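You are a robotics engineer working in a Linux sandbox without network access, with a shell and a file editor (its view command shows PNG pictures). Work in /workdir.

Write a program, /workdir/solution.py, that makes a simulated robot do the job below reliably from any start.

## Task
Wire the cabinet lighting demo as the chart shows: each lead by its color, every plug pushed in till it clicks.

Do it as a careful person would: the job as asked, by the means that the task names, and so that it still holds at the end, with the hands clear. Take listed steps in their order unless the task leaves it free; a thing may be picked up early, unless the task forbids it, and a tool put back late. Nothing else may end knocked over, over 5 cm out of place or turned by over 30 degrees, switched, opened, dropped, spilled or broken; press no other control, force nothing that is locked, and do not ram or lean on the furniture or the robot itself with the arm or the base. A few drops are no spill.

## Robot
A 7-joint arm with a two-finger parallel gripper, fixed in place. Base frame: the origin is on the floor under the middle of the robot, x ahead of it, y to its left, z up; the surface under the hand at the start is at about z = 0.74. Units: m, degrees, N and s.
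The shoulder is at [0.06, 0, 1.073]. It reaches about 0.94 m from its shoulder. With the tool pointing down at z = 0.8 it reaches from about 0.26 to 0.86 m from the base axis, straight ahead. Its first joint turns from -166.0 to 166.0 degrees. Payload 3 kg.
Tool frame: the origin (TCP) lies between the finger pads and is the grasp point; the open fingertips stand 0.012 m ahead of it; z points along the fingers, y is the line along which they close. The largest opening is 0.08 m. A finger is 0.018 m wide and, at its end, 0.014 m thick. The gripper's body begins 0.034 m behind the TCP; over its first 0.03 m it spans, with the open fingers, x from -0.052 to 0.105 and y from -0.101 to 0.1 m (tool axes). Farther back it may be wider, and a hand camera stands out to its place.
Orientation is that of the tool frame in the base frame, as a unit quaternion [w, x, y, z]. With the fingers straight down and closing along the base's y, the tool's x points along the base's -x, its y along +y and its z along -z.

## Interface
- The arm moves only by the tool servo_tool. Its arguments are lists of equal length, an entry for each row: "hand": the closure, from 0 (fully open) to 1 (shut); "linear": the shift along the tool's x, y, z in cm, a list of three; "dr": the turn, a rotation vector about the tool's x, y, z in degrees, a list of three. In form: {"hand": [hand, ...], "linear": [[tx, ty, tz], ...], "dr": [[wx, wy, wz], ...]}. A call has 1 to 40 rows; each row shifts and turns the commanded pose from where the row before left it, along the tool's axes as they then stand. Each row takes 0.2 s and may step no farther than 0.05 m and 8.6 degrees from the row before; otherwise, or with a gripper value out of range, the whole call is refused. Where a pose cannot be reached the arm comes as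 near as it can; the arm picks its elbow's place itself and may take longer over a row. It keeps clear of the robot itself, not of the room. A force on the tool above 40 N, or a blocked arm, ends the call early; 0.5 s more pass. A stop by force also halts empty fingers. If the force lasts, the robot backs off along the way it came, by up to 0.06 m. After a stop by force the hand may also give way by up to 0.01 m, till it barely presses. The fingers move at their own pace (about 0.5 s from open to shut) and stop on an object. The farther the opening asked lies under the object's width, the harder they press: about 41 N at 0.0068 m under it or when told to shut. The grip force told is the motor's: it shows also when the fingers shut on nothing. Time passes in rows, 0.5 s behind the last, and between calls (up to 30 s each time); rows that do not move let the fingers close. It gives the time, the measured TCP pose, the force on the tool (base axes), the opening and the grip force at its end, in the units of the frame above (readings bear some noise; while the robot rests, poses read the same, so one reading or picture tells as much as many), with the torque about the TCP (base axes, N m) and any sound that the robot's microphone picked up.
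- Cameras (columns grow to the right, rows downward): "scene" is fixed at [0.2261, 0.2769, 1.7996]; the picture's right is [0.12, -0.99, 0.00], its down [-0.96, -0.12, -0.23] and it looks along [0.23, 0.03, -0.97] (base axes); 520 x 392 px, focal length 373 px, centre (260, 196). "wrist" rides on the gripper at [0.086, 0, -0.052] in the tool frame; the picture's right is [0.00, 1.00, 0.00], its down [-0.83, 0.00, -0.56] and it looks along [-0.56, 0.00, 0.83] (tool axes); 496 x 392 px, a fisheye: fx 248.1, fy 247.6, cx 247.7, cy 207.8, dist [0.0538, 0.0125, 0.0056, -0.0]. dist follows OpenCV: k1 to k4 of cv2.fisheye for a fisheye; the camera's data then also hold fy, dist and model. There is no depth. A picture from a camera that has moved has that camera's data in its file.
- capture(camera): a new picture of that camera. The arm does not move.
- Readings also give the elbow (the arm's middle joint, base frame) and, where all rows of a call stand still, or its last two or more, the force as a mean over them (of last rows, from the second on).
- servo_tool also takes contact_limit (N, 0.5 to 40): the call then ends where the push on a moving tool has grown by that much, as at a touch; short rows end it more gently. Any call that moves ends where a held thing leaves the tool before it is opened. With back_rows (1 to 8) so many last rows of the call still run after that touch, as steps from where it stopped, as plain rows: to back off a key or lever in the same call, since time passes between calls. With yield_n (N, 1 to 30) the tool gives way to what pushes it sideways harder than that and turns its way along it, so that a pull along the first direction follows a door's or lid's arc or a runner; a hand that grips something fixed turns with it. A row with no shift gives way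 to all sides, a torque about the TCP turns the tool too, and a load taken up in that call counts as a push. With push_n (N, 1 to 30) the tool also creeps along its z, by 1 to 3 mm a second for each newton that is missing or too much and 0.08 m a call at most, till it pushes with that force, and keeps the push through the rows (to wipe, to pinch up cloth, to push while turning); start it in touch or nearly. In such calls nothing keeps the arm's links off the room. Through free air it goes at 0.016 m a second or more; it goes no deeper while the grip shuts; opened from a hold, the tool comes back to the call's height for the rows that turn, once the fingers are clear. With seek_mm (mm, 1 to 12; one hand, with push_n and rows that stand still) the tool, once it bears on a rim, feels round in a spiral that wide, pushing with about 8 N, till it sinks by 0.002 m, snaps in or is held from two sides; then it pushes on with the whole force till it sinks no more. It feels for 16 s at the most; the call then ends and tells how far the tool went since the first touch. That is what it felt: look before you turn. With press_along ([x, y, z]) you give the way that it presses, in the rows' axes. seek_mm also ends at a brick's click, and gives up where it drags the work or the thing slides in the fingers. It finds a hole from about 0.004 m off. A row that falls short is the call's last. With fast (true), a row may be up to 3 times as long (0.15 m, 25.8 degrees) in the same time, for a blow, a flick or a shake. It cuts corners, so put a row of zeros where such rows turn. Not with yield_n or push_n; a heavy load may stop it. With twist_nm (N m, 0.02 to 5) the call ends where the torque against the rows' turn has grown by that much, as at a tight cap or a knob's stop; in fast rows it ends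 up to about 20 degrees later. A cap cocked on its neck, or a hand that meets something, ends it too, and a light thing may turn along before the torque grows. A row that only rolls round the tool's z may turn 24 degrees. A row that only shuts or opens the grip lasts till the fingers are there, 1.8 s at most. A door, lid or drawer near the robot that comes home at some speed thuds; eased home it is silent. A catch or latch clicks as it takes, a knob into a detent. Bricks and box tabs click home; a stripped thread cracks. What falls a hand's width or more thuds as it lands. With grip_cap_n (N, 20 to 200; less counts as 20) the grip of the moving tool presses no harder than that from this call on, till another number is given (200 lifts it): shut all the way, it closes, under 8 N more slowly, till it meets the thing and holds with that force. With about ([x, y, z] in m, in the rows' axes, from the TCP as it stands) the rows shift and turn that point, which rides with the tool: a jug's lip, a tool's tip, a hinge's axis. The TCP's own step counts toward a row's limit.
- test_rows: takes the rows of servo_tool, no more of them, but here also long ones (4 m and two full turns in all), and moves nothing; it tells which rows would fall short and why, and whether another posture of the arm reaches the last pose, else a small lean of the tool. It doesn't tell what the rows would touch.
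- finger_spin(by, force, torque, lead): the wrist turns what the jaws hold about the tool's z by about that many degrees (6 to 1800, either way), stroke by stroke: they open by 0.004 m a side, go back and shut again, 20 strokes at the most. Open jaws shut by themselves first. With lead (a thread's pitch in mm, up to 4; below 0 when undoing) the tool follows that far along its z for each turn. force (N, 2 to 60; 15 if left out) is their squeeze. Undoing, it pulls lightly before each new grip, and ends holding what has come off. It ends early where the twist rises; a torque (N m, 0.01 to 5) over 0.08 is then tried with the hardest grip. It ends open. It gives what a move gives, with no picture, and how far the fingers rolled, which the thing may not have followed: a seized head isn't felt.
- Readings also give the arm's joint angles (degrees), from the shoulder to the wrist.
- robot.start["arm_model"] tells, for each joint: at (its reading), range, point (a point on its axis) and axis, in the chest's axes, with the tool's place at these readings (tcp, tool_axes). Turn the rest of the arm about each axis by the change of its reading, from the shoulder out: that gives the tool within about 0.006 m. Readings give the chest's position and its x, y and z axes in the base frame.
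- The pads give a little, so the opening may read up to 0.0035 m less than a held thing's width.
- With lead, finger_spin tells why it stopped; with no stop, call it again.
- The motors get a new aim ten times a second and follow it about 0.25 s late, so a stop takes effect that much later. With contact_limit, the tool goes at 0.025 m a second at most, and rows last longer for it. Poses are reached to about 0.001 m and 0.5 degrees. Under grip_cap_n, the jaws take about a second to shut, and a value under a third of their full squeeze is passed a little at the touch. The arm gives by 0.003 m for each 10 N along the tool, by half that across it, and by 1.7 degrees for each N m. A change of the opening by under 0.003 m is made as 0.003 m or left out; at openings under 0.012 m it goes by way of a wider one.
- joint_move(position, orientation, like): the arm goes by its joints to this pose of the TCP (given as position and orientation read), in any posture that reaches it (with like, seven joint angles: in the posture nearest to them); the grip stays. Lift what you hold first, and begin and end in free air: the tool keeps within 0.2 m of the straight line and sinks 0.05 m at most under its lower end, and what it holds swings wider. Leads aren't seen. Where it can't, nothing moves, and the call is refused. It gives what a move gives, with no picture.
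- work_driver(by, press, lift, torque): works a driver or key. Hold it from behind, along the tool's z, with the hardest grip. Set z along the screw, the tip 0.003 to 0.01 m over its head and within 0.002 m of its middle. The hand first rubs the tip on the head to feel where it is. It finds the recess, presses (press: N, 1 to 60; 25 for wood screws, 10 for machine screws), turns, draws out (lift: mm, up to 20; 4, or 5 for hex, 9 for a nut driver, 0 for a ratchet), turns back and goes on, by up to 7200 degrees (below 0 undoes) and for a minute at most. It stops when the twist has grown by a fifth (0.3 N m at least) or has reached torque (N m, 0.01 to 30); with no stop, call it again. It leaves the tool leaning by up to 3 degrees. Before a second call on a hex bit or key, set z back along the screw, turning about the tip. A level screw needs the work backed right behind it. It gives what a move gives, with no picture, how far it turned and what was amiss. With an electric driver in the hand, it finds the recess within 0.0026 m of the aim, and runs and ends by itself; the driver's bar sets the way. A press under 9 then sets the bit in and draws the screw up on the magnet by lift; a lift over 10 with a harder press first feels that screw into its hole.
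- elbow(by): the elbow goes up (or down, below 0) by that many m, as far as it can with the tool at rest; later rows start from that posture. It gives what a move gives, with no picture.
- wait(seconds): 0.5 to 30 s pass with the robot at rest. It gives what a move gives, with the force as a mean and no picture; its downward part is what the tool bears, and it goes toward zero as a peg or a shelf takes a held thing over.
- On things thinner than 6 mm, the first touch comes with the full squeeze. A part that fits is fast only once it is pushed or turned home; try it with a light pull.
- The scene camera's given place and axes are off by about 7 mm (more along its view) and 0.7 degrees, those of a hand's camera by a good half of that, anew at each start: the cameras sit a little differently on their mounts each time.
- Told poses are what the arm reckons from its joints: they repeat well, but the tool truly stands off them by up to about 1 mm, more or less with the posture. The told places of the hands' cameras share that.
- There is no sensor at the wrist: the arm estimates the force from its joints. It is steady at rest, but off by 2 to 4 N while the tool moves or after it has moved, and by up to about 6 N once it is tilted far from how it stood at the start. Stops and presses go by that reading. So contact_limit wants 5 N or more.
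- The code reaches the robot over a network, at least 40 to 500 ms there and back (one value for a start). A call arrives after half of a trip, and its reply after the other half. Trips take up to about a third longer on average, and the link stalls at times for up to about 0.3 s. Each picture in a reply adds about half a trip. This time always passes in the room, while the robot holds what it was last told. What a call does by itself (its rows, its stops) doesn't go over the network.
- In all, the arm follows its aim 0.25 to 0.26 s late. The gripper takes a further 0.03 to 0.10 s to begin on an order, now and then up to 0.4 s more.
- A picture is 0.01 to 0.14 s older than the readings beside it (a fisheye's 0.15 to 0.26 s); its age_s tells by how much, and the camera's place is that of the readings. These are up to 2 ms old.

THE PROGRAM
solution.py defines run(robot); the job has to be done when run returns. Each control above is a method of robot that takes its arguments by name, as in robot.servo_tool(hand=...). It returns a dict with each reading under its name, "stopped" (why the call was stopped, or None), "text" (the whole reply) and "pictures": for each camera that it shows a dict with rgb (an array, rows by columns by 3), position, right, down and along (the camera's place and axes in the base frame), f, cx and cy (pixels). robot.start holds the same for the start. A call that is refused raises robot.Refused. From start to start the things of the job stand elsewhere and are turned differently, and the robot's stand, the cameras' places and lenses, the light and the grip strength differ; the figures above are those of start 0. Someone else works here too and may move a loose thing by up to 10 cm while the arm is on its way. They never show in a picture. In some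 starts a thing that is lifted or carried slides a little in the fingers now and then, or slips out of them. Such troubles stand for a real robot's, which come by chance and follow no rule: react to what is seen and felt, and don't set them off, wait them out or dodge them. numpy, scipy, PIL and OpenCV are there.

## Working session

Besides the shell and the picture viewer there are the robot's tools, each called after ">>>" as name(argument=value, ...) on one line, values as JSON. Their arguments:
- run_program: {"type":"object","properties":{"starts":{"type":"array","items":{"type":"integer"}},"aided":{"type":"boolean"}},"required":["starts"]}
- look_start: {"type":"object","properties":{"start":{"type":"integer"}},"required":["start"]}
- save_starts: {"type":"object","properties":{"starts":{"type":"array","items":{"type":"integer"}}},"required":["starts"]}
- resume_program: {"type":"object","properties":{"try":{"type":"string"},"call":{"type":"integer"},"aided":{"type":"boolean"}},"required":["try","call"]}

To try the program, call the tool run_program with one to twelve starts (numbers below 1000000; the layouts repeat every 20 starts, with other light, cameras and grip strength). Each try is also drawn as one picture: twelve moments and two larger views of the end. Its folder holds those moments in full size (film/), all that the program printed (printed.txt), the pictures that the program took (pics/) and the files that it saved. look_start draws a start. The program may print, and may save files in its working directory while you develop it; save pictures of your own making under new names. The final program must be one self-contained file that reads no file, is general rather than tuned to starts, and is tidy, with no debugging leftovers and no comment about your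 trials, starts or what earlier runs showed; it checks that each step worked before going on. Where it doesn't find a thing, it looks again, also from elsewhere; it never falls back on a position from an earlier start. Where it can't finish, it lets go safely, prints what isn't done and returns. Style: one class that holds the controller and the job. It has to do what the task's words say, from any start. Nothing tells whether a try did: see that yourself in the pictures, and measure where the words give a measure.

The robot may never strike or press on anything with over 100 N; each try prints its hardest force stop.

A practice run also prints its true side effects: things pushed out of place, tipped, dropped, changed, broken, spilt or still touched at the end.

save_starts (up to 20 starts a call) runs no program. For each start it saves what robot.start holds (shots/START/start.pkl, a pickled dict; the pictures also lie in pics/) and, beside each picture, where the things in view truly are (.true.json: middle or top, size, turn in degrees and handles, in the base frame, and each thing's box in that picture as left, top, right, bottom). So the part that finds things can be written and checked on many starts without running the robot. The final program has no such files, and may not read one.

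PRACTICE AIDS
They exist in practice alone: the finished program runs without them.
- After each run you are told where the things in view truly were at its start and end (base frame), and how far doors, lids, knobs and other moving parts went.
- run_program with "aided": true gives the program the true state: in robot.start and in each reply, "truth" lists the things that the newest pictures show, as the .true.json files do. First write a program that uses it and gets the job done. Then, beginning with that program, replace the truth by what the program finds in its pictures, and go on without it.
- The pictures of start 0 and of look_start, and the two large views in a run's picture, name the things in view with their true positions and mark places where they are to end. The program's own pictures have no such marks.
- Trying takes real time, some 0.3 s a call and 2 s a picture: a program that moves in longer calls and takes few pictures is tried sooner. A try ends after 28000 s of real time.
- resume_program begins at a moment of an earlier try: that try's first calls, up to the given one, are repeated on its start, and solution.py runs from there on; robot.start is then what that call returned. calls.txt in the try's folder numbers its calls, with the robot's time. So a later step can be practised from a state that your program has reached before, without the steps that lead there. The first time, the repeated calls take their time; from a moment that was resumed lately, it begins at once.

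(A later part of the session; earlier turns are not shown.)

```bash
cd /workdir; cat src/20_eyes.py src/30_row.py src/40_plugs.py src/50_cords.py
```

```text
    # ---------------------------------------------------------------- pictures

    def view_of(self, picture):
        axes = np.array([picture["right"], picture["down"], picture["along"]]).T
        return SimpleNamespace(
            rgb=np.asarray(picture["rgb"], np.float32), position=np.array(picture["position"]),
            axes=Rotation.from_matrix(axes).as_matrix(), centre=np.array([picture["cx"], picture["cy"]]),
            focal=np.array([picture["f"], picture.get("fy", picture["f"])]), dist=picture.get("dist"),
            tool=(self.position, self.axes), opening=self.width, colours=None, hidden=None)

    def look(self, camera="wrist"):
        self.take(self.robot.wait(seconds=0.5))
        return self.view_of(self.robot.capture(camera=camera)["pictures"][camera])

    def eye(self, view):
        """The camera's place and axes; those of the wrist camera are set right for its mount."""
        if view.dist is None:
            return view.position, view.axes
        return view.position + view.axes @ self.mount[:3], view.axes @ self.turn(self.mount[3:])

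    def project(self, view, points):
        position, axes = self.eye(view)
        seen = (np.asarray(points, float) - position) @ axes
        if view.dist is None:
            return seen[..., :2] / np.maximum(seen[..., 2:], 1e-3) * view.focal + view.centre
        radius = np.maximum(np.linalg.norm(seen[..., :2], axis=-1), 1e-12)
        angle = np.arctan2(radius, seen[..., 2])
        bent = angle * np.polyval([*view.dist[::-1], 1], angle ** 2)
        return seen[..., :2] * (bent / radius)[..., None] * view.focal + view.centre

    @staticmethod
    def sample(image, pixels, outside=0):
        flat = np.ascontiguousarray(pixels.reshape(-1, pixels.shape[-2], 2), np.float32)
        values = cv2.remap(image, flat, None, cv2.INTER_LINEAR, borderValue=outside)
        return values.reshape(pixels.shape[:-1] + image.shape[2:])

    @staticmethod
    def plane(corner, across, down, size, step):
        """A grid of points, size[0] along across by size[1] along down."""
        i, j = np.meshgrid(np.arange(0, size[0], step), np.arange(0, size[1], step))
        return corner + i[..., None] * np.asarray(across) + j[..., None] * np.asarray(down)

    def hidden(self, view):
        """1 where the picture shows the hand itself or lies outside the lens, else 0."""
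        if view.hidden is None:
            view.hidden = np.zeros(view.rgb.shape[:2], np.float32)
            if view.dist is not None:
                position, axes = view.tool
                body = np.array([(x, y, -0.033) for x in (0.024, -0.07) for y in np.linspace(-0.1, 0.1, 21)])
                strips = [body[[k, k + 1, k + 21, k + 22]] for k in range(20)]
                for part in strips + [self.box_edges(*box) for box in self.finger_boxes(view.opening)]:
                    outline = cv2.convexHull(self.project(view, position + part @ axes.T).round().astype(np.int32))
                    cv2.fillConvexPoly(view.hidden, outline, 1)
                v, u = np.indices(view.hidden.shape)
                view.hidden[np.hypot(u - view.centre[0], v - view.centre[1]) > 1.17 * view.focal[0]] = 1
        return view.hidden

    @staticmethod
    def tints(rgb):
        """For each lead's colour: how surely each pixel has it, and how much of it."""
        red, green, blue = np.moveaxis(rgb.astype(np.float32), -1, 0)
        a, b = red - (green + blue) / 2, 0.866 * (green - blue)
        chroma, hue = np.hypot(a, b), (np.degrees(np.arctan2(b, a)) + 30) % 360 - 30
        bright = np.maximum(np.maximum(red, green), blue) + 12
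        maps = {}
        for name, (low, high) in HUES.items():
            spare = np.clip(max(low - WOOD_HUE, WOOD_HUE - high) / 2, 0, 30)
            match, wide = (np.clip((np.minimum(hue - low, high - hue) + more) / 4 + 0.5, 0, 1) for more in (0, spare))
            least = 0.22 if high < 90 else 0.13
            maps[name] = SimpleNamespace(sure=match * np.clip((chroma / bright - least) / 0.14, 0, 1),
                                         chroma=match * chroma, shaded=match * chroma * (150 / bright) ** 0.7,
                                         glancing=wide * chroma)
        return maps

    def colours(self, view):
        if view.colours is None:
            view.colours = self.tints(cv2.GaussianBlur(view.rgb, (0, 0), 0.6) / self.white)
        return view.colours

    # ---------------------------------------------------------------- the devices

    def row_guess(self, views):
        """How well the devices' tops match at the likeliest place of the row, that place and its heading."""
        step, corner = 0.005, np.array([-1.3, -1.3, TABLE_Z])
        layers = []
        for view in views:
            tops, roof = (self.project(view, self.plane(corner + h * UP, (1, 0, 0), (0, 1, 0), (2.6, 2.6), step))
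                          for h in (DEVICES[0, 1, 2], CABINET[1, 2]))
            seen = self.sample(self.hidden(view), tops, 1) < 0.5
            grey = self.sample(view.rgb, tops).min(-1)
            grey[~seen] = np.median(view.rgb.min(-1))
            red, green, blue = np.moveaxis(self.sample(view.rgb, roof), -1, 0)
            layers.append((grey, ((green > 1.2 * red + 2) & (green > 0.95 * blue)).astype(np.float32)))
        s, n = np.meshgrid(np.arange(-0.03, 0.635, step), np.arange(-0.02, 0.08, step))
        pattern = np.zeros(s.shape, np.float32)
        for (low, high), shade in zip(DEVICES, (-1.5, 1, 1, 1)):
            pattern[(s > low[0]) & (s < high[0]) & (n > low[1]) & (n < high[1])] = shade
        roof_s, roof_n = ((CABINET.mean(0)[:2] + (0.03, 0.02)) / step).astype(int)
        guesses = []
        for heading in np.radians(np.arange(-150, 150, 1.5)):
            ahead = np.array([np.cos(heading), np.sin(heading)])
            right = np.array([ahead[1], -ahead[0]])
            start = 0.3 * ahead - right
            warp = np.c_[right, ahead, (start - corner[:2]) / step]
            flags = dict(flags=cv2.INTER_LINEAR | cv2.WARP_INVERSE_MAP, borderMode=cv2.BORDER_REPLICATE)
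            score = 0
            for grey, teal in layers:
                match = cv2.matchTemplate(cv2.warpAffine(grey, warp, (360, 140), **flags), pattern,
                                          cv2.TM_CCOEFF_NORMED)
                roof = cv2.blur(cv2.warpAffine(teal, warp, (420, 160), **flags), (34, 14))
                roof = roof[roof_n:roof_n + match.shape[0], roof_s:roof_s + match.shape[1]]
                score = score + np.maximum(match + 0.3 * roof, 0) ** 3
            _, best, _, (i, j) = cv2.minMaxLoc(score)
            place = start + (i * step + 0.03) * right + (j * step + 0.02) * ahead
            guesses.append((np.cbrt(best / len(views)), np.r_[place, TABLE_Z], heading))
        return max(guesses, key=lambda guess: guess[0])

    def find_row(self):
        """Finds the row roughly, then makes sure of it from above with the wrist camera."""
        views = [self.view_of(picture) for picture in self.robot.start["pictures"].values()]
        ends = np.array([(0, 0, 0), (SOCKET_S[-1], 0, 0)])
        for sweep in (0, 0, 0, 25, 0, -25, 0, 60, 0, -60, 0):
            self.set_row(*self.row_guess(views)[1:])
            expected, middle = self.world(ends), self.world((0.42, -0.03, 0)) * (1, 1, 0)
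            ahead = self.turn(np.radians(sweep) * UP) @ self.unit(middle)
            position = np.clip(np.linalg.norm(middle), 0.45, 0.7) * ahead + (TABLE_Z + 0.37) * UP
            axes = self.hand_axes(ahead, 10)
            self.swing(position, axes, self.posture(position, axes), np.inf)
            view = self.look()
            score, origin, heading = self.row_guess([view])
            self.set_row(origin, heading)
            if score > 0.72 and np.linalg.norm(self.world(ends) - expected, axis=1).max() < 0.06:
                table = self.project(view, self.plane(self.world((0.1, -0.15, 0)), *self.row.T[:2], (0.6, 0.13), 0.004))
                grey = np.median(self.sample(view.rgb, table)[self.sample(self.hidden(view), table, 1) < 0.5], 0)
                self.white = grey / grey.mean()
                return
            views = [view, self.look("scene")]
        raise Trouble("the row of devices is nowhere to be seen")

    def chart_readings(self, view):
        """Counts the orders of colours met by level lines that cross all twelve lead ends on the chart."""
        pixels = self.project(view, self.plane(self.world((-0.2, 0.2, 0.3)), self.row[:, 0], -UP, (1.1, 0.28), 0.001))
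        rgb = cv2.blur(self.sample(view.rgb, pixels), (3, 5))
        paper = cv2.medianBlur(rgb.astype(np.uint8), 61) + 1.0
        strokes = np.array([tint.chroma for tint in self.tints(150 * rgb / paper).values()])
        pale = (paper / self.white).min(-1)
        pale = (pale > 0.72 * np.percentile(pale, 97)) & (self.sample(self.hidden(view), pixels, 1) < 0.5)
        labels = np.where(pale & (strokes.max(0) > 18), strokes.argmax(0), -1)
        columns, names, readings = np.arange(labels.shape[1]), list(HUES), Counter()
        for slope, level in product(np.arange(-0.24, 0.25, 0.03), range(-40, 320, 2)):
            line = labels[np.clip(level + slope * (columns - 550), 0, len(labels) - 1).astype(int), columns]
            starts = np.flatnonzero(np.diff(line, prepend=-2))
            runs = [(start + width / 2, line[start]) for start, width in zip(starts, np.diff(starts))
                    if line[start] >= 0 and width >= 3]
            for first in range(len(runs) - 11):
                places, colours = zip(*runs[first:first + 12])
                if (np.bincount(colours, minlength=6) == 2).all() and np.diff(places).max() < 3 * np.diff(places).min():
                    readings[tuple(names[k] for k in colours)] += 1
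        return readings

    def read_chart(self):
        """Reads which colour goes into each socket; the chart shows them in the order of the row."""
        readings = Counter()
        for s, n, h, bearing in ((0.36, -0.02, 0.3, 0), (0.24, 0, 0.28, 0), (0.48, 0, 0.28, 10), (0.36, -0.1, 0.3, 0),
                                 (0.1, -0.02, 0.3, -10), (0.56, -0.04, 0.3, 0)):
            self.travel(*self.first_pose([(self.world((s, n - back, h)), self.hand_axes(self.heading(bearing), 35))
                                          for back in (0, 0.04, 0.08, 0.12)], room=0.03))
            readings += self.chart_readings(self.look())
            for order, votes in readings.most_common(1):
                if votes >= 8 and votes > 0.8 * sum(readings.values()):
                    self.wanted = order
                    return
        raise Trouble("the chart can't be read")

    def holes(self, view):
        """The pixels of round dark spots on the devices' fronts."""
        step = 0.0005
        middle = self.local(self.eye(view)[0])[0]
        points = self.plane(self.world((middle - 0.25, 0, 0.06)), self.row[:, 0], -UP, (0.5, 0.06), step)
        pixels = self.project(view, points)
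        grey = self.sample(view.rgb.max(-1), pixels)
        seen = cv2.erode((self.sample(self.hidden(view), pixels, 1) < 0.5).astype(np.uint8), np.ones((25, 25))) > 0
        soft = cv2.GaussianBlur(grey, (0, 0), 1.8)
        ring = np.array([np.roll(soft, (round(12 * np.sin(a)), round(12 * np.cos(a))), (0, 1))
                         for a in np.arange(12) * np.pi / 6])
        dark = seen * (1 - cv2.GaussianBlur(grey, (0, 0), 2.5) / (ring.min(0) + 1)) * (ring.min(0) > 0.75 * ring.max(0))
        dark = dark.astype(np.float32)
        found = []
        for j, i in np.argwhere((dark > 0.3) & (dark == cv2.dilate(dark, np.ones((15, 15)))))[:60]:
            if min(i, j) >= 11 and j + 11 < grey.shape[0] and i + 11 < grey.shape[1]:
                patch = np.s_[j - 11:j + 12, i - 11:i + 12]
                level = np.median(ring[:, j, i])
                weight = np.clip(0.85 * level - grey[patch], 0, 0.4 * level)
                found.append(self.project(view, np.tensordot(weight, points[patch], 2) / weight.sum()))
        return np.array(found).reshape(-1, 2)

    def name_holes(self, view, holes, leeway):
        """Pairs spots with sockets, by the shift of the whole row that explains most of them."""
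        if len(holes) < 2:
            return []
        grid = np.arange(-leeway, leeway + 1e-6, 0.002)
        shifts = np.array(list(product(grid, grid, grid[np.abs(grid) < 0.009]))) @ self.row.T
        sockets = self.sockets[1:] + shifts[:, None]
        metres = np.linalg.norm(sockets - self.eye(view)[0], axis=-1) / view.focal[0]
        gaps = np.linalg.norm(self.project(view, sockets)[:, :, None] - holes, axis=-1) * metres[..., None]
        score = np.maximum(1 - (gaps.min(-1) / 0.004) ** 2, 0).sum(-1) - 10 * np.linalg.norm(shifts, axis=-1)
        best = gaps[score.argmax()]
        pairs = [(k + 1, holes[best[k].argmin()]) for k in range(len(best)) if best[k].min() < 0.003]
        return pairs if len(pairs) >= (3 if leeway > 0.005 else 2) else []

    def adjust(self, views, sightings):
        """Fits the camera's mount, the row and each socket's place to the sightings."""
        origin, heading = self.origin, np.arctan2(self.row[1, 1], self.row[0, 1])
        nominal = np.c_[SOCKET_S, np.zeros(12), np.full(12, SOCKET_H)]

        def misfit(x):
            self.mount = x[:6]
            self.set_row(origin + x[6:9], heading + x[9])
            self.sockets = self.world(nominal + x[10:].reshape(12, 3))
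            errors = [(self.project(view, self.sockets[[k for k, _ in pairs]]) - [p for _, p in pairs]).ravel() / 0.4
                      for view, pairs in zip(views, sightings) if pairs]
            return np.r_[np.concatenate(errors), x[:3] / 0.004, x[3:6] / 0.007,
                         (self.origin[2] - TABLE_Z) / 0.0007, x[10:] / 0.0007]

        fit = least_squares(misfit, np.r_[self.mount, np.zeros(40)], x_scale=1e-3, loss="soft_l1", f_scale=2)
        return 0.4 * np.median(np.abs(misfit(fit.x)[:-43]))

    def survey(self):
        """Measures the sockets, and with them how the wrist camera sits on its mount."""
        self.sockets = self.world(np.c_[SOCKET_S, np.zeros(12), np.full(12, SOCKET_H)])
        views = []
        for shift in (0, 0.03, -0.03):
            for s, bearing, tilt in ((0.74, 0, 20), (0.60, -22, 20), (0.56, 22, 18), (0.42, 0, 18),
                                     (0.28, -22, 15), (0.26, 22, 15), (0.10, 0, 15)):
                self.travel(*self.first_pose(
                    [(self.world((s + shift, -back, 0.11)), self.hand_axes(self.heading(bearing), tilt + more))
                     for back in (0.07, 0.09, 0.12, 0.15) for more in (0, -8, 8)], room=0.03))
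                views.append(self.look())
            for leeway in (0.024, 0.004):
                sightings = [self.name_holes(view, self.holes(view), leeway) for view in views]
                counts = np.bincount([k for pairs in sightings for k, _ in pairs], minlength=12)
                if counts.sum() < 16:
                    break
                error = self.adjust(views, sightings)
            else:
                if error < 0.5 and (counts[1:] > 0).all():
                    return views
        raise Trouble("the sockets could not be measured")

    # ---------------------------------------------------------------- the plugs

    def plug_at(self, centre, ahead):
        side = self.unit(np.cross(UP, ahead))
        return SimpleNamespace(centre=np.array(centre, float), axes=np.array([ahead, side, np.cross(ahead, side)]).T)

    @staticmethod
    def overlaps(plug, centre):
        return (np.abs((centre - plug.centre) @ plug.axes) < 1.7 * BODY)[:2].all()

    def outline(self, view, plug, grow=0.0):
        """The pixels of the plug's body, grown by that much."""
        corners = plug.centre + (np.array(list(product((-1, 1), repeat=3))) * (BODY + grow)) @ plug.axes.T
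        mask = np.zeros(view.rgb.shape[:2], np.float32)
        hull = cv2.convexHull((8 * self.project(view, corners)).round().astype(np.int32))
        return cv2.fillConvexPoly(mask, hull, 1, shift=3)

    def loose_plugs(self, view, colour):
        """The plugs of that colour that lie on the table in this view, the surest first."""
        step = 0.001
        middle = self.local(self.eye(view)[0])
        points = self.plane(self.world((middle[0] - 0.3, -0.42, BODY[2])), *self.row.T[:2], (0.6, 0.46), step)
        pixels = self.project(view, points)
        own = self.colours(view)[colour].sure * (1 - self.hidden(view))
        for k in self.plugged:
            if self.wanted[k] == colour:
                own = own * (1 - self.outline(view, self.seated(k), 0.003))
        others = sum(tint.sure for name, tint in self.colours(view).items() if name != colour)
        own, others = self.sample(own, pixels), self.sample(np.minimum(others, 1), pixels)
        place = self.local(points)
        own[(place[..., 1] > -0.003) & (place[..., 0] > DEVICES[-1, 0, 0] - 0.035)] = 0
        evidence = np.maximum(own, 0.5 * others)

        x, y = np.meshgrid(np.arange(-26, 27), np.abs(np.arange(-14, 15)))
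        pattern = (1.0 * ((np.abs(x) <= 13) & (y <= 5)) + 2.5 * ((x < -14) & (x > -24) & (y <= 2))
                   - 0.6 * ((np.abs(x) <= 14) & (y >= 10)) - 1.5 * ((x >= 19) & (y <= 6))
                   - 0.6 * ((x < -18) & (y >= 7) & (y <= 11)))
        pattern = (pattern / pattern[pattern > 0].sum()).astype(np.float32)
        thick = cv2.blur(own, (9, 9))
        guesses = []
        for _ in range(8):
            _, most, _, spot = cv2.minMaxLoc(thick)
            if most < 0.62:
                break
            cv2.circle(thick, spot, 13, 0, -1)
            best = []
            for angle in np.radians(np.arange(0, 360, 7.5)):
                spin = np.array([[np.cos(angle), -np.sin(angle)], [np.sin(angle), np.cos(angle)]])
                patch = cv2.warpAffine(evidence, np.c_[spin, spot - spin @ (40, 19)], (81, 39),
                                       flags=cv2.INTER_LINEAR | cv2.WARP_INVERSE_MAP)
                _, score, _, (i, j) = cv2.minMaxLoc(cv2.matchTemplate(patch, pattern, cv2.TM_CCORR))
                best.append((score, angle, *(spot + spin @ (i - 14, j - 5))))
            guesses.append(max(best))
        plugs = []
        for score, angle, i, j in sorted(guesses, reverse=True):
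            centre = points[0, 0] + self.row @ (i * step, j * step, 0)
            if score > 0.45 and not any(self.overlaps(plug, centre) for plug in plugs):
                plug = self.fit_plug([view], colour, self.plug_at(centre, self.heading(np.degrees(angle) - 90)),
                                     (0.005, 0.005, 0.0003, 0.01, 0.01, 0.2))
                plug.score = score
                if (plug.fit > 0.35 and self.local(plug.centre)[1] < -0.005
                        and not any(self.overlaps(other, plug.centre) for other in plugs)):
                    plugs.append(plug)
        return plugs

    def seated(self, socket):
        """Where a plug stands when it is home in that socket."""
        return self.plug_at(self.sockets[socket] - BODY[0] * self.row[:, 1], self.row[:, 1])

    def rim_edges(self, view, colour, plug, reach, held):
        """Points along the body's outline, their outward normals and the colour's edge near each."""
        corners = np.array(list(product((-1, 1), repeat=3))) * (BODY - EDGE_RADIUS)
        pixels = self.project(view, plug.centre + corners @ plug.axes.T)
        hull = cv2.convexHull(pixels.astype(np.float32), returnPoints=False).ravel()
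        points, normals = [], []
        for a, b in zip(hull, np.roll(hull, -1)):
            along = pixels[b] - pixels[a]
            normal = self.unit(along[::-1] * (1, -1))
            normal *= np.sign(normal @ (pixels[a] - pixels.mean(0)))
            count = int(np.linalg.norm(along) / 1.5) + 1
            points += [corners[a] + (corners[b] - corners[a]) * (k + 0.5) / count for k in range(count)]
            normals += [normal] * count
        points, normals = np.array(points), np.array(normals)
        rim = self.rim(view, plug, points, normals)
        steps = np.arange(-reach - 3, reach + 3.01, 0.25)
        tint = self.colours(view)[colour]
        tint = tint.glancing if held else tint.shaded if self.local(plug.centre)[2] < 0.02 else tint.chroma
        chroma = self.sample(tint, rim[:, None] + steps[:, None] * normals[:, None])
        inside = np.array([chroma[:, k - 10:k].mean(1) for k in range(12, len(steps) - 12)]).T
        outside = np.array([chroma[:, k + 1:k + 11].mean(1) for k in range(12, len(steps) - 12)]).T
        at = (inside - outside).argmax(1)
        rows = np.arange(len(at))
        near = at[:, None] + 12 + np.arange(-8, 9)
        fall = np.maximum(chroma[rows[:, None], near - 1] - chroma[rows[:, None], near + 1], 0) ** 2 + 1e-9
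        edges = rim + ((fall * steps[near]).sum(1) / fall.sum(1))[:, None] * normals
        inside, outside = inside[rows, at], outside[rows, at]
        good = (inside > max(8, 0.3 * np.median(inside))) & (outside < 0.55 * inside)
        if not held:
            good &= self.sample(self.hidden(view), edges[None], 1)[0] < 0.5
        return points[good], normals[good], edges[good], len(good)

    def rim(self, view, plug, points, normals):
        points = plug.centre + points @ plug.axes.T
        bulge = EDGE_RADIUS * view.focal[0] / np.linalg.norm(points - self.eye(view)[0], axis=-1)
        return self.project(view, points) + bulge[:, None] * normals

    def fit_plug(self, views, colour, guess, leeway, held=False):
        """Fits the plug's outline to its colour's edges; leeway is how far each of six ways may be off."""
        def moved(x):
            x = x * leeway
            return SimpleNamespace(centre=guess.centre + guess.axes @ x[:3], axes=guess.axes @ self.turn(x[3:]))

        def misfit(x, found):
            return np.concatenate([((self.rim(view, moved(x), points, normals) - edges) * normals).sum(1)
                                   for view, (points, normals, edges, _) in zip(views, found)])

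        x = np.zeros(6)
        for reach in (7, 5, 4, 3, 2, 2):
            found = [self.rim_edges(view, colour, moved(x), reach, held) for view in views]
            for _ in range(3):
                errors = misfit(x, found)
                slopes = np.array([misfit(x + 0.01 * e, found) - errors for e in np.eye(6)]).T / 0.01
                weights = 1 / (1 + (errors / (0.35 * reach)) ** 2)
                x = x - np.linalg.solve(slopes.T * weights @ slopes + np.eye(6), slopes.T @ (weights * errors) + x)
        plug, errors = moved(x), np.abs(misfit(x, found))
        parts = np.split(errors, np.cumsum([len(points) for points, *_ in found])[:-1])
        plug.fit = min((part < 1.0).sum() / count for part, (*_, count) in zip(parts, found))
        return plug

    def trace(self, view, colour, plug):
        """Follows the cord over the table from the plug's back: points CORD_STEP apart."""
        tints = self.colours(view)
        own = tints[colour].sure * (1 - self.hidden(view))
        evidence = np.maximum(own, 0.4 * np.minimum(sum(tint.sure for tint in tints.values()), 1))
        kinks, bends = (grid.ravel() for grid in np.meshgrid(np.linspace(-0.4, 0.4, 9), np.linspace(-1, 1, 9)))
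        point = (plug.centre - (BODY[0] + CORD_STEP) * plug.axes[:, 0]) * (1, 1, 0) + (self.origin[2] + 0.003) * UP
        angle, path, seen, doubt = np.arctan2(-plug.axes[1, 0], -plug.axes[0, 0]), [point], 1, 0
        while len(path) < 40 and doubt < 16 and self.local(point)[1] > -0.33:
            angles = angle + kinks[:, None] + bends[:, None] * np.linspace(0, 1, 12)
            steps = np.stack([np.cos(angles), np.sin(angles), 0 * angles], -1) * CORD_STEP / 2
            arcs = point + np.cumsum(steps, 1)
            scores = self.sample(evidence, self.project(view, arcs)) @ np.linspace(1, 0.5, 12)
            best = (scores - 2 * kinks ** 2 - 0.7 * bends ** 2).argmax()
            point, angle = arcs[best, 1], angles[best, 2]
            path.append(point)
            here = self.sample(evidence, self.project(view, point[None, None]))[0, 0]
            seen, doubt = (len(path), 0) if here > 0.5 else (seen, doubt + (1 if here > 0.2 else 4))
        return np.array(path[:seen])

    def study(self, view, colour, plug):
        """A loose plug with its cord, what else is in the picture, and how far behind its nose leads lie over it."""
        cord = self.trace(view, colour, plug)
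        tints = self.colours(view)
        itself = self.outline(view, plug, 0.002)
        wide = 0.011 * view.focal[0] / np.linalg.norm(plug.centre - view.position)
        cv2.polylines(itself, [self.project(view, cord).round().astype(np.int32)], False, 1, int(wide))
        strange = sum(tint.sure for name, tint in tints.items() if name != colour) + tints[colour].sure * (1 - itself)
        top = plug.centre + np.arange(0.012, -0.013, -CORD_STEP)[:, None] * plug.axes[:, 0] + BODY[2] * plug.axes[:, 2]
        spine = np.vstack([top, cord])
        fine = np.linspace(spine[:-1], spine[1:], 4, endpoint=False, axis=1)
        over = np.array([self.sample(cv2.GaussianBlur(tint.sure, (0, 0), 0.7) - tints[colour].sure,
                                     self.project(view, fine)).max(1) for tint in tints.values()])
        over = (over > 0.5) & (over == cv2.dilate(over, np.ones((11, 3))))
        covers = {name: (np.flatnonzero(places).max() + 1) * CORD_STEP
                  for name, places in zip(tints, over) if name != colour and places.any()}
        strange = np.minimum(strange, 1).astype(np.float32)
        nose = top[0] + np.arange(-0.01, 0.022, 0.001)[:, None] * plug.axes[:, 0]
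        nose_covered = self.sample(strange, self.project(view, nose[None])).sum() > 1.2
        disc = cv2.getStructuringElement(cv2.MORPH_ELLIPSE, (int(0.8 * wide) | 1,) * 2)
        return SimpleNamespace(colour=colour, plug=plug, view=view, cord=cord, covers=covers, nose_covered=nose_covered,
                               strange=strange, bulky=cv2.morphologyEx(strange, cv2.MORPH_OPEN, disc))

    def clutter(self, end, pose, opening, tread=0.2):
        """Square millimetres of other plugs and cords in the fingers' way; a cord under them counts by tread."""
        position, axes = pose
        side = axes[:, 1]
        middle = (position + 0.006 * axes[:, 2]) * (1, 1, 0) + self.origin[2] * UP
        x, y = np.meshgrid(np.arange(-0.012, 0.0121, 0.001), np.arange(-0.038, 0.0381, 0.001))
        low_way = np.interp(np.abs(y) - opening / 2, (0, 0.004, 0.014, 0.017), (1, tread, tread, 0))
        high_way = np.interp(np.abs(y) - opening / 2, (0.017, 0.02), (1, 0))
        points = middle + x[..., None] * np.cross(side, UP) + y[..., None] * side
        low, high = (self.project(end.view, points + h * UP) for h in (0.003, 0.016))
        cords = max((self.sample(end.strange, pixels, 0.3) * low_way).sum() for pixels in (low, high))
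        plugs = (self.sample(end.bulky, (low + high) / 2) * high_way).sum()
        return cords + plugs + 40 * sum(np.linalg.norm(position - spot) < 0.012 for spot in self.blocked)
```

```bash
cd /workdir; head -250 src/60_job.py
```

```text
    # ---------------------------------------------------------------- finding the leads

    def free_sockets(self, colour):
        return [k for k in range(12) if self.wanted[k] == colour and k not in self.plugged]

    def look_down(self, point, height=0.15):
        """A picture from above that shows the point and the cord behind it."""
        s, n, _ = self.local(point)
        self.travel(*self.first_pose(
            [(self.world((s, min(n + 0.005, -0.03) - back, height)), self.hand_axes(self.heading(0), tilt))
             for back in (0, 0.025, 0.05, 0.09) for tilt in (-12, 0, 10, 20)], room=0.02))
        view = self.look()
        view.aim = point
        return view

    def scan(self, shift=0.0, n=-0.13):
        """Looks along the whole table and notes where the loose plugs lie."""
        places = np.linspace(0.06, 0.76, 4) + shift
        if self.local(self.position)[0] > places.mean():
            places = places[::-1]
        views = [self.look_down(self.world((s, n, 0)), 0.18) for s in places]
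        for colour in HUES:
            count = len(self.free_sockets(colour))
            plugs = [plug for view in views if count for plug in self.loose_plugs(view, colour)]
            self.loose[colour], self.lies_under[colour] = [], set()
            for plug in sorted(plugs, key=lambda plug: -plug.fit - plug.score):
                if len(self.loose[colour]) < count and self.distance(plug.centre, self.loose[colour]) > 0.018:
                    nearest = min(views, key=lambda view: np.linalg.norm(view.aim - plug.centre))
                    self.loose[colour].append(plug.centre)
                    self.lies_under[colour].update(self.study(nearest, colour, plug).covers)

    def find_lead(self, colour):
        """The lead's loose plugs from left to right, seen afresh, and the picture."""
        count = len(self.free_sockets(colour))
        for search in (None, (0, -0.13), (0.05, -0.2), (-0.08, -0.08)):
            if search:
                self.scan(*search)
            if self.loose[colour]:
                view = self.look_down(np.mean(self.loose[colour], 0))
                plugs = sorted(self.loose_plugs(view, colour), key=lambda plug: -plug.fit - plug.score)[:count]
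                if len(plugs) == count or (plugs and search):
                    self.loose[colour] = [plug.centre for plug in plugs]
                    return sorted(plugs, key=lambda plug: self.local(plug.centre)[0]), view
        raise Trouble(f"no loose {colour} plug is to be seen")

    def close_look(self, colour, plug, behind=0.0):
        """Studies a plug in a new picture from above it, or from that far behind it."""
        view = self.look_down(plug.centre - behind * plug.axes[:, 0])
        for other in self.loose_plugs(view, colour):
            if np.linalg.norm(other.centre - plug.centre) < 0.02:
                return self.study(view, colour, other)
        raise Trouble(f"the {colour} plug is no longer where it lay")

    # ---------------------------------------------------------------- moving a plug

    def grasp_pose(self, plug, tilt, back=0.005, swivel=0, lift=0.0018):
        """The tool's pose for a grasp that far behind the body's middle, the fingertips lift above its underside."""
        ahead = self.unit(plug.axes[:, 0] * (1, 1, 0))
        axes = self.hand_axes(self.turn(np.radians(swivel) * UP) @ ahead, tilt)
        position = plug.centre - back * ahead
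        rest = max(plug.centre[2] - BODY[2], self.origin[2])
        position[2] = rest + lift - 0.012 * axes[2, 2] + 0.009 * abs(axes[2, 0])
        return position, axes

    def can_lower(self, pose, opening):
        position, axes = pose
        return (abs(self.bearing(-axes[:, 0])) < 85
                and min(self.clearance(position + h * UP, axes, opening) for h in (0, 0.025, 0.05)) > 0.004
                and all(self.posture(position + h * UP, axes) is not None for h in (0, 0.05)))

    def hold_of(self, plug, position, axes, tilt):
        """The plug's pose in the tool frame once the fingers, at this pose, have centred and squared it."""
        return SimpleNamespace(centre=(plug.centre - position) @ axes * (1, 0, 1),
                               axes=self.hand_axes(np.array([1.0, 0, 0]), tilt).T)

    def can_plug(self, held, socket, spare):
        """Whether the hand leans clear of the device, and the arm reaches that far past home, with the plug so held."""
        position, axes = self.line_up(held, socket, -spare)
        tilt = np.degrees(np.arcsin(axes[:, 2] @ self.row[:, 1]))
        least = (12 if SOCKET_S[socket] > DEVICES[-1, 0, 0] else 1) + 600 * spare
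        return least < tilt < 36 and self.posture(position, axes) is not None

    def plan_grasp(self, end, socket):
        """The best grasp that is free, in reach and lets the hand get to the socket; None if there is none."""
        plans = []
        for (rank, tilt), back in product(enumerate((15, 20, 10, 25, 5)), (0.005, 0.009, 0.002, 0.013)):
            held = self.hold_of(end.plug, *self.grasp_pose(end.plug, tilt, back), tilt)
            if socket is not None and not self.can_plug(held, socket, 0.006):
                continue
            tight = socket is not None and not self.can_plug(held, socket, 0.01)
            for gap, swivel in product((0.026, 0.019), (0, -12, 12, -25, 25)):
                pose, opening = self.grasp_pose(end.plug, tilt, back, swivel), gap + 0.0004 * abs(swivel)
                clutter = self.clutter(end, pose, opening)
                cost = (clutter / 6 + 0.3 * rank + 200 * abs(back - 0.005) + 1.5 * (gap < 0.02) + abs(swivel) / 8
                        + 2 * tight)
                plans.append(SimpleNamespace(cost=cost, clutter=clutter, pose=pose, tilt=tilt, back=back,
                                             swivel=swivel, opening=opening))
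        return next((plan for plan in sorted(plans, key=lambda plan: plan.cost)
                     if self.can_lower(plan.pose, plan.opening)), None)

    def shut_at(self, position, axes, short):
        """Lowers the fingers to a pose, or to within short of it, and shuts them; if they catch, they open wider."""
        for wider in (0.008, None):
            if self.slide(position + 0.014 * UP, axes, step=0.005, contact_limit=7):
                self.slide(position, axes, step=0.0015, contact_limit=5)
            if self.position[2] < position[2] + short:
                return self.grip(0)
            self.slide(position + 0.025 * UP, axes, step=0.005)
            if wider and self.clearance(position, axes, self.opening + wider) > 0.003:
                self.grip(self.opening + wider)
        self.blocked.append(position)
        raise Trouble("the fingers met something on their way down")

    def grasp(self, end, plan, widest=0.0125):
        """Takes hold of the plug; gives its pose in the tool frame."""
        self.grip(plan.opening)
        self.travel(plan.pose[0] + 0.05 * UP, plan.pose[1])
        plug = self.fit_plug([end.view, self.look()], end.colour, end.plug, (0.004, 0.004, 0.003, 0.05, 0.08, 0.15))
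        if plug.fit < 0.3:
            raise Trouble(f"the {end.colour} plug is no longer where it lay")
        position, axes = self.grasp_pose(plug, plan.tilt, plan.back, plan.swivel)
        self.shut_at(position, axes, 0.004)
        if not 0.0095 < self.width < widest:
            self.blocked.append(position)
            raise Trouble(f"the fingers did not get the {end.colour} plug by its sides")
        return self.hold_of(plug, self.position, self.axes, plan.tilt)

    def pick(self, end, plan):
        """Lifts the plug, after drawing its nose out from under any cord; gives its pose in the tool frame."""
        held = self.grasp(end, plan)
        back = self.position - 0.035 * end.plug.axes[:, 0] + 0.002 * UP
        if end.nose_covered and self.can_lower((back, self.axes), self.width):
            self.slide(back, step=0.005, contact_limit=CORD_PULL)
        if not self.slide(self.position + 0.042 * UP, step=0.005, contact_limit=CORD_PULL):
            raise Trouble(f"the {end.colour} plug did not come up")
        self.tries[end.colour].clear()
        return held

    def tool_for(self, held, centre, ahead):
        """The tool's pose that puts the held plug there."""
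        axes = self.plug_at(centre, ahead).axes @ held.axes.T
        return centre - axes @ held.centre, axes

    def lay_aside(self, end, plan, s):
        """Lays the plug on a free spot near s, pointing at the devices."""
        self.shifts[end.colour] += 1
        spots = []
        for shift, n in product(np.arange(-0.02, 0.021, 0.01), np.arange(-0.16, -0.06, 0.01)):
            plug = self.plug_at(self.world((s + shift, n, BODY[2])), self.heading(0))
            pose = self.grasp_pose(plug, plan.tilt)
            spots.append((self.clutter(end, pose, 0.034) / 6 + 50 * abs(shift) + 30 * abs(n + 0.1), plug, pose))
        plug = next((plug for _, plug, pose in sorted(spots, key=lambda spot: spot[0]) if self.can_lower(pose, 0.026)), None)
        if plug is None:
            raise Trouble("there is no spot to lay the plug")
        position, axes = self.tool_for(self.pick(end, plan), plug.centre, plug.axes[:, 0])
        self.carry(position + 0.04 * UP, axes)
        self.slide(position + 0.001 * UP, step=0.004, contact_limit=6)
        self.let_go()
        self.note_move(end, plug.centre)

    def note_move(self, end, place=None):
        others = [point for point in self.loose[end.colour] if np.linalg.norm(point - end.plug.centre) > 0.02]
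        self.loose[end.colour] = others + ([] if place is None else [place])
        self.blocked, self.put_off = [], {}

    def cord_grasps(self, end):
        """For points along the cord: their number, the cord's way there and a grasp that is in reach."""
        for k in range(4, len(end.cord) - 2, 2):
            spot, ahead = end.cord[k], self.unit(end.cord[k - 2] - end.cord[k + 2])
            if self.local(spot)[1] < TABLE_FRONT + 0.015:
                return
            piece = self.plug_at(spot, ahead if abs(self.bearing(ahead)) < 90 else -ahead)
            for swivel in (0, -20, 20, -40, 40):
                pose, opening = self.grasp_pose(piece, 0, 0, swivel, 0.001), 0.016 + 0.0002 * abs(swivel)
                if self.can_lower(pose, opening):
                    cost = self.clutter(end, pose, opening, tread=1) / 3 + 0.12 * k + abs(swivel) / 20
                    yield k, ahead, SimpleNamespace(cost=cost, pose=pose, opening=opening, swivel=swivel)
                    break

    def snag(self, end, s):
        """How far behind the plug's nose its cord runs under a lead that it would wind round on its way to s, or 0."""
        low, high = sorted((self.local(end.plug.centre)[0], s))
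        ends = [(self.wanted[k], SOCKET_S[k]) for k in self.plugged]
        ends += [(name, self.local(point)[0]) for name in HUES for point in self.loose[name]]
        return max((end.covers.get(name, 0) for name, place in ends if low - 0.01 < place < high + 0.01), default=0)

    def plan_tow(self, end, s):
        """Where to take the cord and how to pull it so that the plug comes to lie free; None if there is no way."""
        fixed = [self.sockets[k] - 0.035 * self.row[:, 1] for k in self.plugged if self.wanted[k] == end.colour]
        snag, tows = self.snag(end, s), []
        for (k, ahead, grasp), angle, far in product(self.cord_grasps(end), range(-60, 61, 20),
                                                     np.arange(0.03, 0.155, 0.015)):
            pull, length = -far * self.turn(np.radians(angle) * UP) @ ahead, BODY[0] + (k + 1) * CORD_STEP
            taut = (end.cord[k] + pull - end.plug.centre) * (1, 1, 0)
            gone = np.linalg.norm(taut) - length
            plug = self.plug_at(end.plug.centre + gone * self.unit(taut), -self.unit(taut))
            slack = all(np.linalg.norm(end.cord[k] + pull - point) < LEAD_LENGTH - length - 0.06 for point in fixed)
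            if slack and gone > 0.025 and TABLE_FRONT + 0.035 < self.local(plug.centre)[1] < -0.06:
                under = snag - gone * (length > snag)
                cost = (grasp.cost + 20 * far + 100 * (far - gone) + abs(angle) / 40
                        + (under > 0) * min(6 + 250 * under, TANGLE) + (self.bearing(plug.axes[:, 0]) / 45) ** 2
                        + self.clutter(end, self.grasp_pose(plug, 15, back=0), 0.03) / 6)
                steer = self.turn(np.radians(angle - grasp.swivel) * (k < 10) * UP)
                tows.append(SimpleNamespace(cost=cost, pose=grasp.pose, opening=grasp.opening, plug=plug,
                                            goal=(grasp.pose[0] + pull + 0.003 * UP, steer @ grasp.pose[1])))
        return next((tow for tow in sorted(tows, key=lambda tow: tow.cost)
                     if self.can_lower(tow.goal, tow.opening)
                     and any(self.can_lower(self.grasp_pose(tow.plug, 15, swivel=swivel), 0.04)
                             for swivel in (0, -25, 25))), None)

    def tow(self, end, plan):
        """Draws a plug out from under other cords by its own."""
        self.tries[end.colour]["tow"] += 1
        position, axes = plan.pose
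        self.grip(plan.opening)
        self.travel(position + 0.04 * UP, axes)
        self.shut_at(position, axes, 0.0015 if self.setbacks[end.colour] < 4 else 0.004)
        if not 0.0004 < self.width < 0.005:
            self.blocked.append(position)
            raise Trouble(f"the fingers did not get the {end.colour} cord")
        self.slide(position + 0.003 * UP, axes, step=0.002)
        self.slide(*plan.goal, step=0.005, contact_limit=CORD_PULL)
        self.let_go()
        self.note_move(end, plan.plug.centre)

    def plan_rake(self, end):
        """Where the shut fingers go down behind a plug that lies along the devices, to rake it away from them."""
        along = self.unit(end.plug.axes[:, 0] * (1, 1, 0))
        behind = np.sign(self.bearing(along)) * np.cross(along, UP)
        far = self.local(end.plug.centre)[1] + 0.14
        if abs(self.bearing(behind)) > 50 or far < 0.02:
            return None
        rakes = []
        for back in (0.014, 0.007, 0.021, 0.028, 0):
            pose = self.grasp_pose(self.plug_at(end.plug.centre - back * along + 0.02 * behind, behind), 15, 0, 0, 0.004)
            pull = -(far + 0.005) * self.unit(behind + self.row[:, 1])
            rakes.append(SimpleNamespace(cost=12 + 100 * abs(back - 0.014) + self.clutter(end, pose, 0) / 12,
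                                         pose=pose, pull=pull))
        return next((rake for rake in sorted(rakes, key=lambda rake: rake.cost)
                     if self.can_lower(rake.pose, 0) and self.can_lower((rake.pose[0] + rake.pull, rake.pose[1]), 0)), None)

    def rake(self, end, plan):
        self.tries[end.colour]["rake"] += 1
        self.grip(0)
        self.travel(plan.pose[0] + 0.04 * UP, plan.pose[1])
        self.shut_at(*plan.pose, 0.004)
        self.slide(self.position + plan.pull + 0.001 * UP, step=0.003, contact_limit=5)
        self.withdraw()
        self.note_move(end, end.plug.centre + plan.pull)
```

```bash
cd /workdir; tail -n +251 src/60_job.py; cat src/90_tail.py; cat build.sh
```

```text
    def let_go(self):
        """Sets down what the fingers hold, unless it is in a socket, and takes the hand away."""
        s, n, h = self.local(self.position)
        if self.opening == 0 and self.width > 0.0004 and h > 0.022 and n < -0.034:
            self.slide(self.world((s, min(n, -0.1), h)), step=0.005, contact_limit=CORD_PULL)
            self.slide(self.position - (h - 0.017) * UP, step=0.004, contact_limit=6)
        self.withdraw()

    def withdraw(self):
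        """Opens the fingers and takes the hand up, and back as far as it takes to be clear of the devices."""
        self.grip(self.opening or self.width + 0.013)
        rise = max(0.075 - self.local(self.position)[2], 0)
        for back in np.arange(0, 0.09, 0.01):
            position = self.position + self.row @ (0, -back, rise)
            if self.clearance(position, self.axes, self.opening) > 0.015:
                break
        self.slide(position, step=0.01)

    # ---------------------------------------------------------------- plugging it in

    def check_hold(self, colour, held):
        """Measures how the plug now sits in the fingers."""
        view = self.look()
        if self.width < 0.009:
            raise Trouble(f"the {colour} plug slipped out of the fingers")
        guess = SimpleNamespace(centre=self.position + self.axes @ held.centre, axes=self.axes @ held.axes)
        plug = self.fit_plug([view], colour, guess, (0.001, 0.001, 0.002, 0.01, 0.06, 0.01), held=True)
        return SimpleNamespace(centre=(plug.centre - self.position) @ self.axes, axes=self.axes.T @ plug.axes,
                               fit=plug.fit)

    def line_up(self, held, socket, gap):
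        """The tool's pose that puts the held plug on the socket's axis, that far from home."""
        return self.tool_for(held, self.seated(socket).centre - gap * self.row[:, 1], self.row[:, 1])

    def push(self, far):
        """Pushes the held plug straight on by that much, or till it bears hard."""
        self.slide(self.position + (far + 0.007) * self.row[:, 1], step=0.0008, contact_limit=PUSH)

    def seek(self, wide):
        """Feels for the hole with the pin, in a spiral that many millimetres wide, and pushes."""
        self.servo(np.zeros((3, 3)), np.zeros((3, 3)), push_n=PUSH, seek_mm=wide,
                   press_along=(self.axes.T @ self.row[:, 1]).tolist())

    def draw_out(self):
        """Takes the held plug straight back out of its socket."""
        n = self.local(self.position)[1]
        self.slide(self.position - (n + 0.043) * self.row[:, 1], step=0.003, contact_limit=PUSH)
        self.popped = False

    def insert(self, colour, held, socket):
        """Sets the pin into the socket and pushes till it clicks; a plug that jams is drawn out and set anew."""
        for wide in (0, 4, 7):
            self.slide(*self.line_up(held, socket, 0.025), step=0.005, contact_limit=CORD_PULL)
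            held, clicks = self.check_hold(colour, held), self.clicks
            if not self.can_plug(held, socket, 0):
                raise Trouble(f"the {colour} plug sits too askew in the fingers")
            home, axes = self.line_up(held, socket, 0)

            def gap():
                return (home - self.position) @ self.row[:, 1]

            self.slide(home - 0.014 * self.row[:, 1], axes, step=0.003, contact_limit=CORD_PULL)
            if not wide:
                self.slide(home - 0.005 * self.row[:, 1], axes, step=0.001, contact_limit=7)
            if gap() > 0.008:
                self.seek(wide or 3)
            if self.clicks == clicks and gap() < 0.008:
                self.push(gap())
            if self.clicks > clicks:
                return self.release(socket)
            self.draw_out()
        raise Trouble(f"the {colour} plug did not click in {SOCKET_NAMES[socket]}")

    def plug_in(self, end, plan, socket):
        held = self.pick(end, plan)
        position, axes = self.line_up(held, socket, 0.035)
        self.carry(position + 0.018 * UP, axes)
        self.insert(end.colour, held, socket)
        self.note_move(end)

    def seating(self, socket):
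        """Looks at a socket: the plug that stands in it, with how far it is out, and the picture."""
        view = self.look_down(self.sockets[socket] - 0.05 * self.row[:, 1], 0.12)
        home, into = self.seated(socket).centre, self.row[:, 1]
        plugs = [self.fit_plug([view], self.wanted[socket], self.plug_at(home - out * into, into),
                               (0.004, 0.001, 0.0005, 0.05, 0.05, 0.1)) for out in (0, 0.004, 0.008)]
        plug = max(plugs, key=lambda plug: plug.fit)
        plug.out = (home - plug.centre) @ into
        return plug if plug.fit > 0.35 and plug.out < 0.011 else None, view

    def reseat(self, colour, socket):
        """Looks whether a plug sticks in the socket; if so, pushes it home, or else puts it in anew."""
        plug, view = self.seating(socket)
        self.doubtful.remove(socket)
        if plug is None:
            self.clicked.discard(socket)
            return
        end = self.study(view, colour, plug)
        plan = self.plan_grasp(end, socket)
        if plan is None:
            raise Trouble(f"the {colour} plug can't be taken in {SOCKET_NAMES[socket]}")
        held, clicks = self.grasp(end, plan, widest=0.017), self.clicks
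        self.push(plug.out)
        if self.clicks > clicks or (socket in self.clicked and plug.out < 0.004):
            return self.release(socket)
        self.draw_out()
        self.insert(colour, held, socket)

    def release(self, socket):
        """Lets go of a plug that has clicked, and makes sure of it."""
        self.plugged.add(socket)
        self.clicked.add(socket)
        self.withdraw()
        self.confirm(socket)

    def confirm(self, socket):
        """Looks whether a plug is home and stands no farther out than it did; if not, it is due again."""
        plug, _ = self.seating(socket)
        if plug is not None and plug.out < self.deepest[socket] + 0.0008 * (1 + self.pushes[socket]):
            self.deepest[socket] = min(self.deepest[socket], plug.out)
        else:
            self.plugged.remove(socket)
            self.doubtful.add(socket)
            self.pushes[socket] += 1

    def inspect(self):
        """Looks at each plug that has clicked, to see that it is still home."""
        self.popped = False
        for socket in sorted(self.plugged, reverse=bool(self.local(self.position)[0] > 0.4)):
            self.confirm(socket)

    # ---------------------------------------------------------------- the job

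    def elbow_room(self, colour, plug):
        """How far the nearest loose plug of another lead is."""
        return self.distance(plug.centre, [point for name in HUES if name != colour for point in self.loose[name]])

    def next_moves(self, colour, plugs):
        """Moves that don't twist the lead, the most pressing first: a plug, its socket or None, and the s it goes to."""
        sockets = self.free_sockets(colour)
        if len(plugs) == 1:
            socket = min(sockets, key=lambda k: np.linalg.norm(self.sockets[k] - plugs[0].centre))
            return [(plugs[0], socket, SOCKET_S[socket])]
        (left, right), (a, b) = (self.local(plug.centre)[0] for plug in plugs), SOCKET_S[sockets]
        drag = [np.linalg.norm(plugs[1 - k].centre - self.seated(sockets[k]).centre) for k in (0, 1)]
        ends = [k for k, untwisted in enumerate((a < right - 0.02, b > left + 0.02)) if untwisted]
        easy = sorted((k for k in ends if drag[k] < SLACK),
                      key=lambda k: min(self.elbow_room(colour, plugs[k]), 0.08) + drag[k] / 10)
        if easy or len(ends) == 2 or self.shifts[colour] >= 3:
            return [(plugs[k], sockets[k], (a, b)[k]) for k in easy or [min(ends, key=drag.__getitem__)]]
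        if a >= right - 0.02:
            k, s = (1, min(a + 0.07, left + SLACK)) if right - left < 0.16 else (0, right - 0.06)
        else:
            k, s = (0, max(b - 0.07, right - SLACK)) if right - left < 0.16 else (1, left + 0.06)
        return [(plugs[k], None, s)]

    def next_lead(self):
        """The lead to work on: one that is begun, else the one that will lie over the fewest loose plugs."""
        def cost(colour):
            a, b = (SOCKET_S[k] for k in range(12) if self.wanted[k] == colour)
            under = sum(a - 0.02 < self.local(point)[0] < b + 0.02
                        for name, points in self.loose.items() if name != colour for point in points)
            begun = len(self.free_sockets(colour)) == 1 or self.shifts[colour] > 0
            waits = sum(bool(self.free_sockets(name)) and colour not in self.lies_under[name]
                        for name in self.lies_under[colour])
            turn = self.setbacks[colour] // 2 + (colour in self.put_off)
            return turn, self.put_off.get(colour, 0), not begun, waits, under / (b - a)

        return min((colour for colour in HUES if self.free_sockets(colour)), key=cost, default=None)

    def plan_steps(self, end, socket, s):
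        """What can be done with a plug, with the cost of each: to plug it in, to lay it aside, or first to free it."""
        plan, steps = self.plan_grasp(end, socket), []
        if plan is None and socket is not None:
            plan, socket, s = self.plan_grasp(end, None), None, self.local(end.plug.centre)[0]
        if plan:
            step = partial(self.lay_aside, end, plan, s) if socket is None else partial(self.plug_in, end, plan, socket)
            steps.append((plan.clutter / 5 + TANGLE * (self.snag(end, s) > 0), step))
        if not steps or steps[0][0] > EASY:
            whole = end if len(end.cord) > 33 else self.close_look(end.colour, end.plug, 0.06)
            ways = {self.tow: self.plan_tow(whole, s), self.rake: None if plan and plan.clutter < 60 else self.plan_rake(end)}
            steps += [(way.cost + 4 * self.tries[end.colour][step.__name__] ** 2, partial(step, end, way))
                      for step, way in ways.items() if way]
        return steps

    def work_on(self, colour):
        """One step on a lead, unless another lead had better be got out of its way first."""
        for socket in self.doubtful.intersection(self.free_sockets(colour)):
            return self.reseat(colour, socket)
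        plugs, view = self.find_lead(colour)
        steps = []
        for plug, socket, s in self.next_moves(colour, plugs):
            if all(cost > EASY for cost, _ in steps):
                in_full_view = np.linalg.norm((plug.centre - view.aim)[:2]) < 0.06
                end = self.study(view, colour, plug) if in_full_view else self.close_look(colour, plug)
                steps += self.plan_steps(end, socket, s)
        if not steps:
            raise Trouble(f"the {colour} plug can't be taken where it lies")
        cost, step = min(steps, key=lambda step: step[0])
        if cost > 25 and colour not in self.put_off and self.elbow_room(colour, end.plug) < 0.06:
            self.put_off[colour] = cost
            if self.next_lead() != colour:
                return
        step()

    def wire(self):
        self.scan()
        for _ in range(MOST_STEPS):
            colour = self.next_lead()
            try:
                if colour is None or self.popped:
                    self.inspect()
                    if len(self.plugged) == 12:
                        return
                else:
                    self.work_on(colour)
            except (Trouble, self.robot.Refused) as trouble:
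                print(f"Trying again: {trouble}.")
                self.setbacks[colour] += 1
                self.doubtful.update(self.free_sockets(colour))
                self.let_go()
        raise Trouble("it took too many tries")

    def run(self):
        try:
            self.find_row()
            self.read_chart()
            self.survey()
            self.wire()
            print("All twelve plugs clicked in as the chart shows and are still home.")
        except (Trouble, self.robot.Refused) as trouble:
            missing = [name for k, name in enumerate(SOCKET_NAMES) if k not in self.plugged]
            print(f"Stopped: {trouble}. Not done: {', '.join(missing) or 'the last check'}.")
            if self.origin is not None:
                self.let_go()


def run(robot):
    Wiring(robot).run()
#!/bin/bash
# usage: build.sh [dev tail file]
cd /workdir
if [ -n "$1" ]; then cat src/[0-8]*.py dev/dbg.py $1 > solution.py; else cat src/*.py > solution.py; fi
cat src/[0-8]*.py > dev/core.py
python3 -m py_compile solution.py
```

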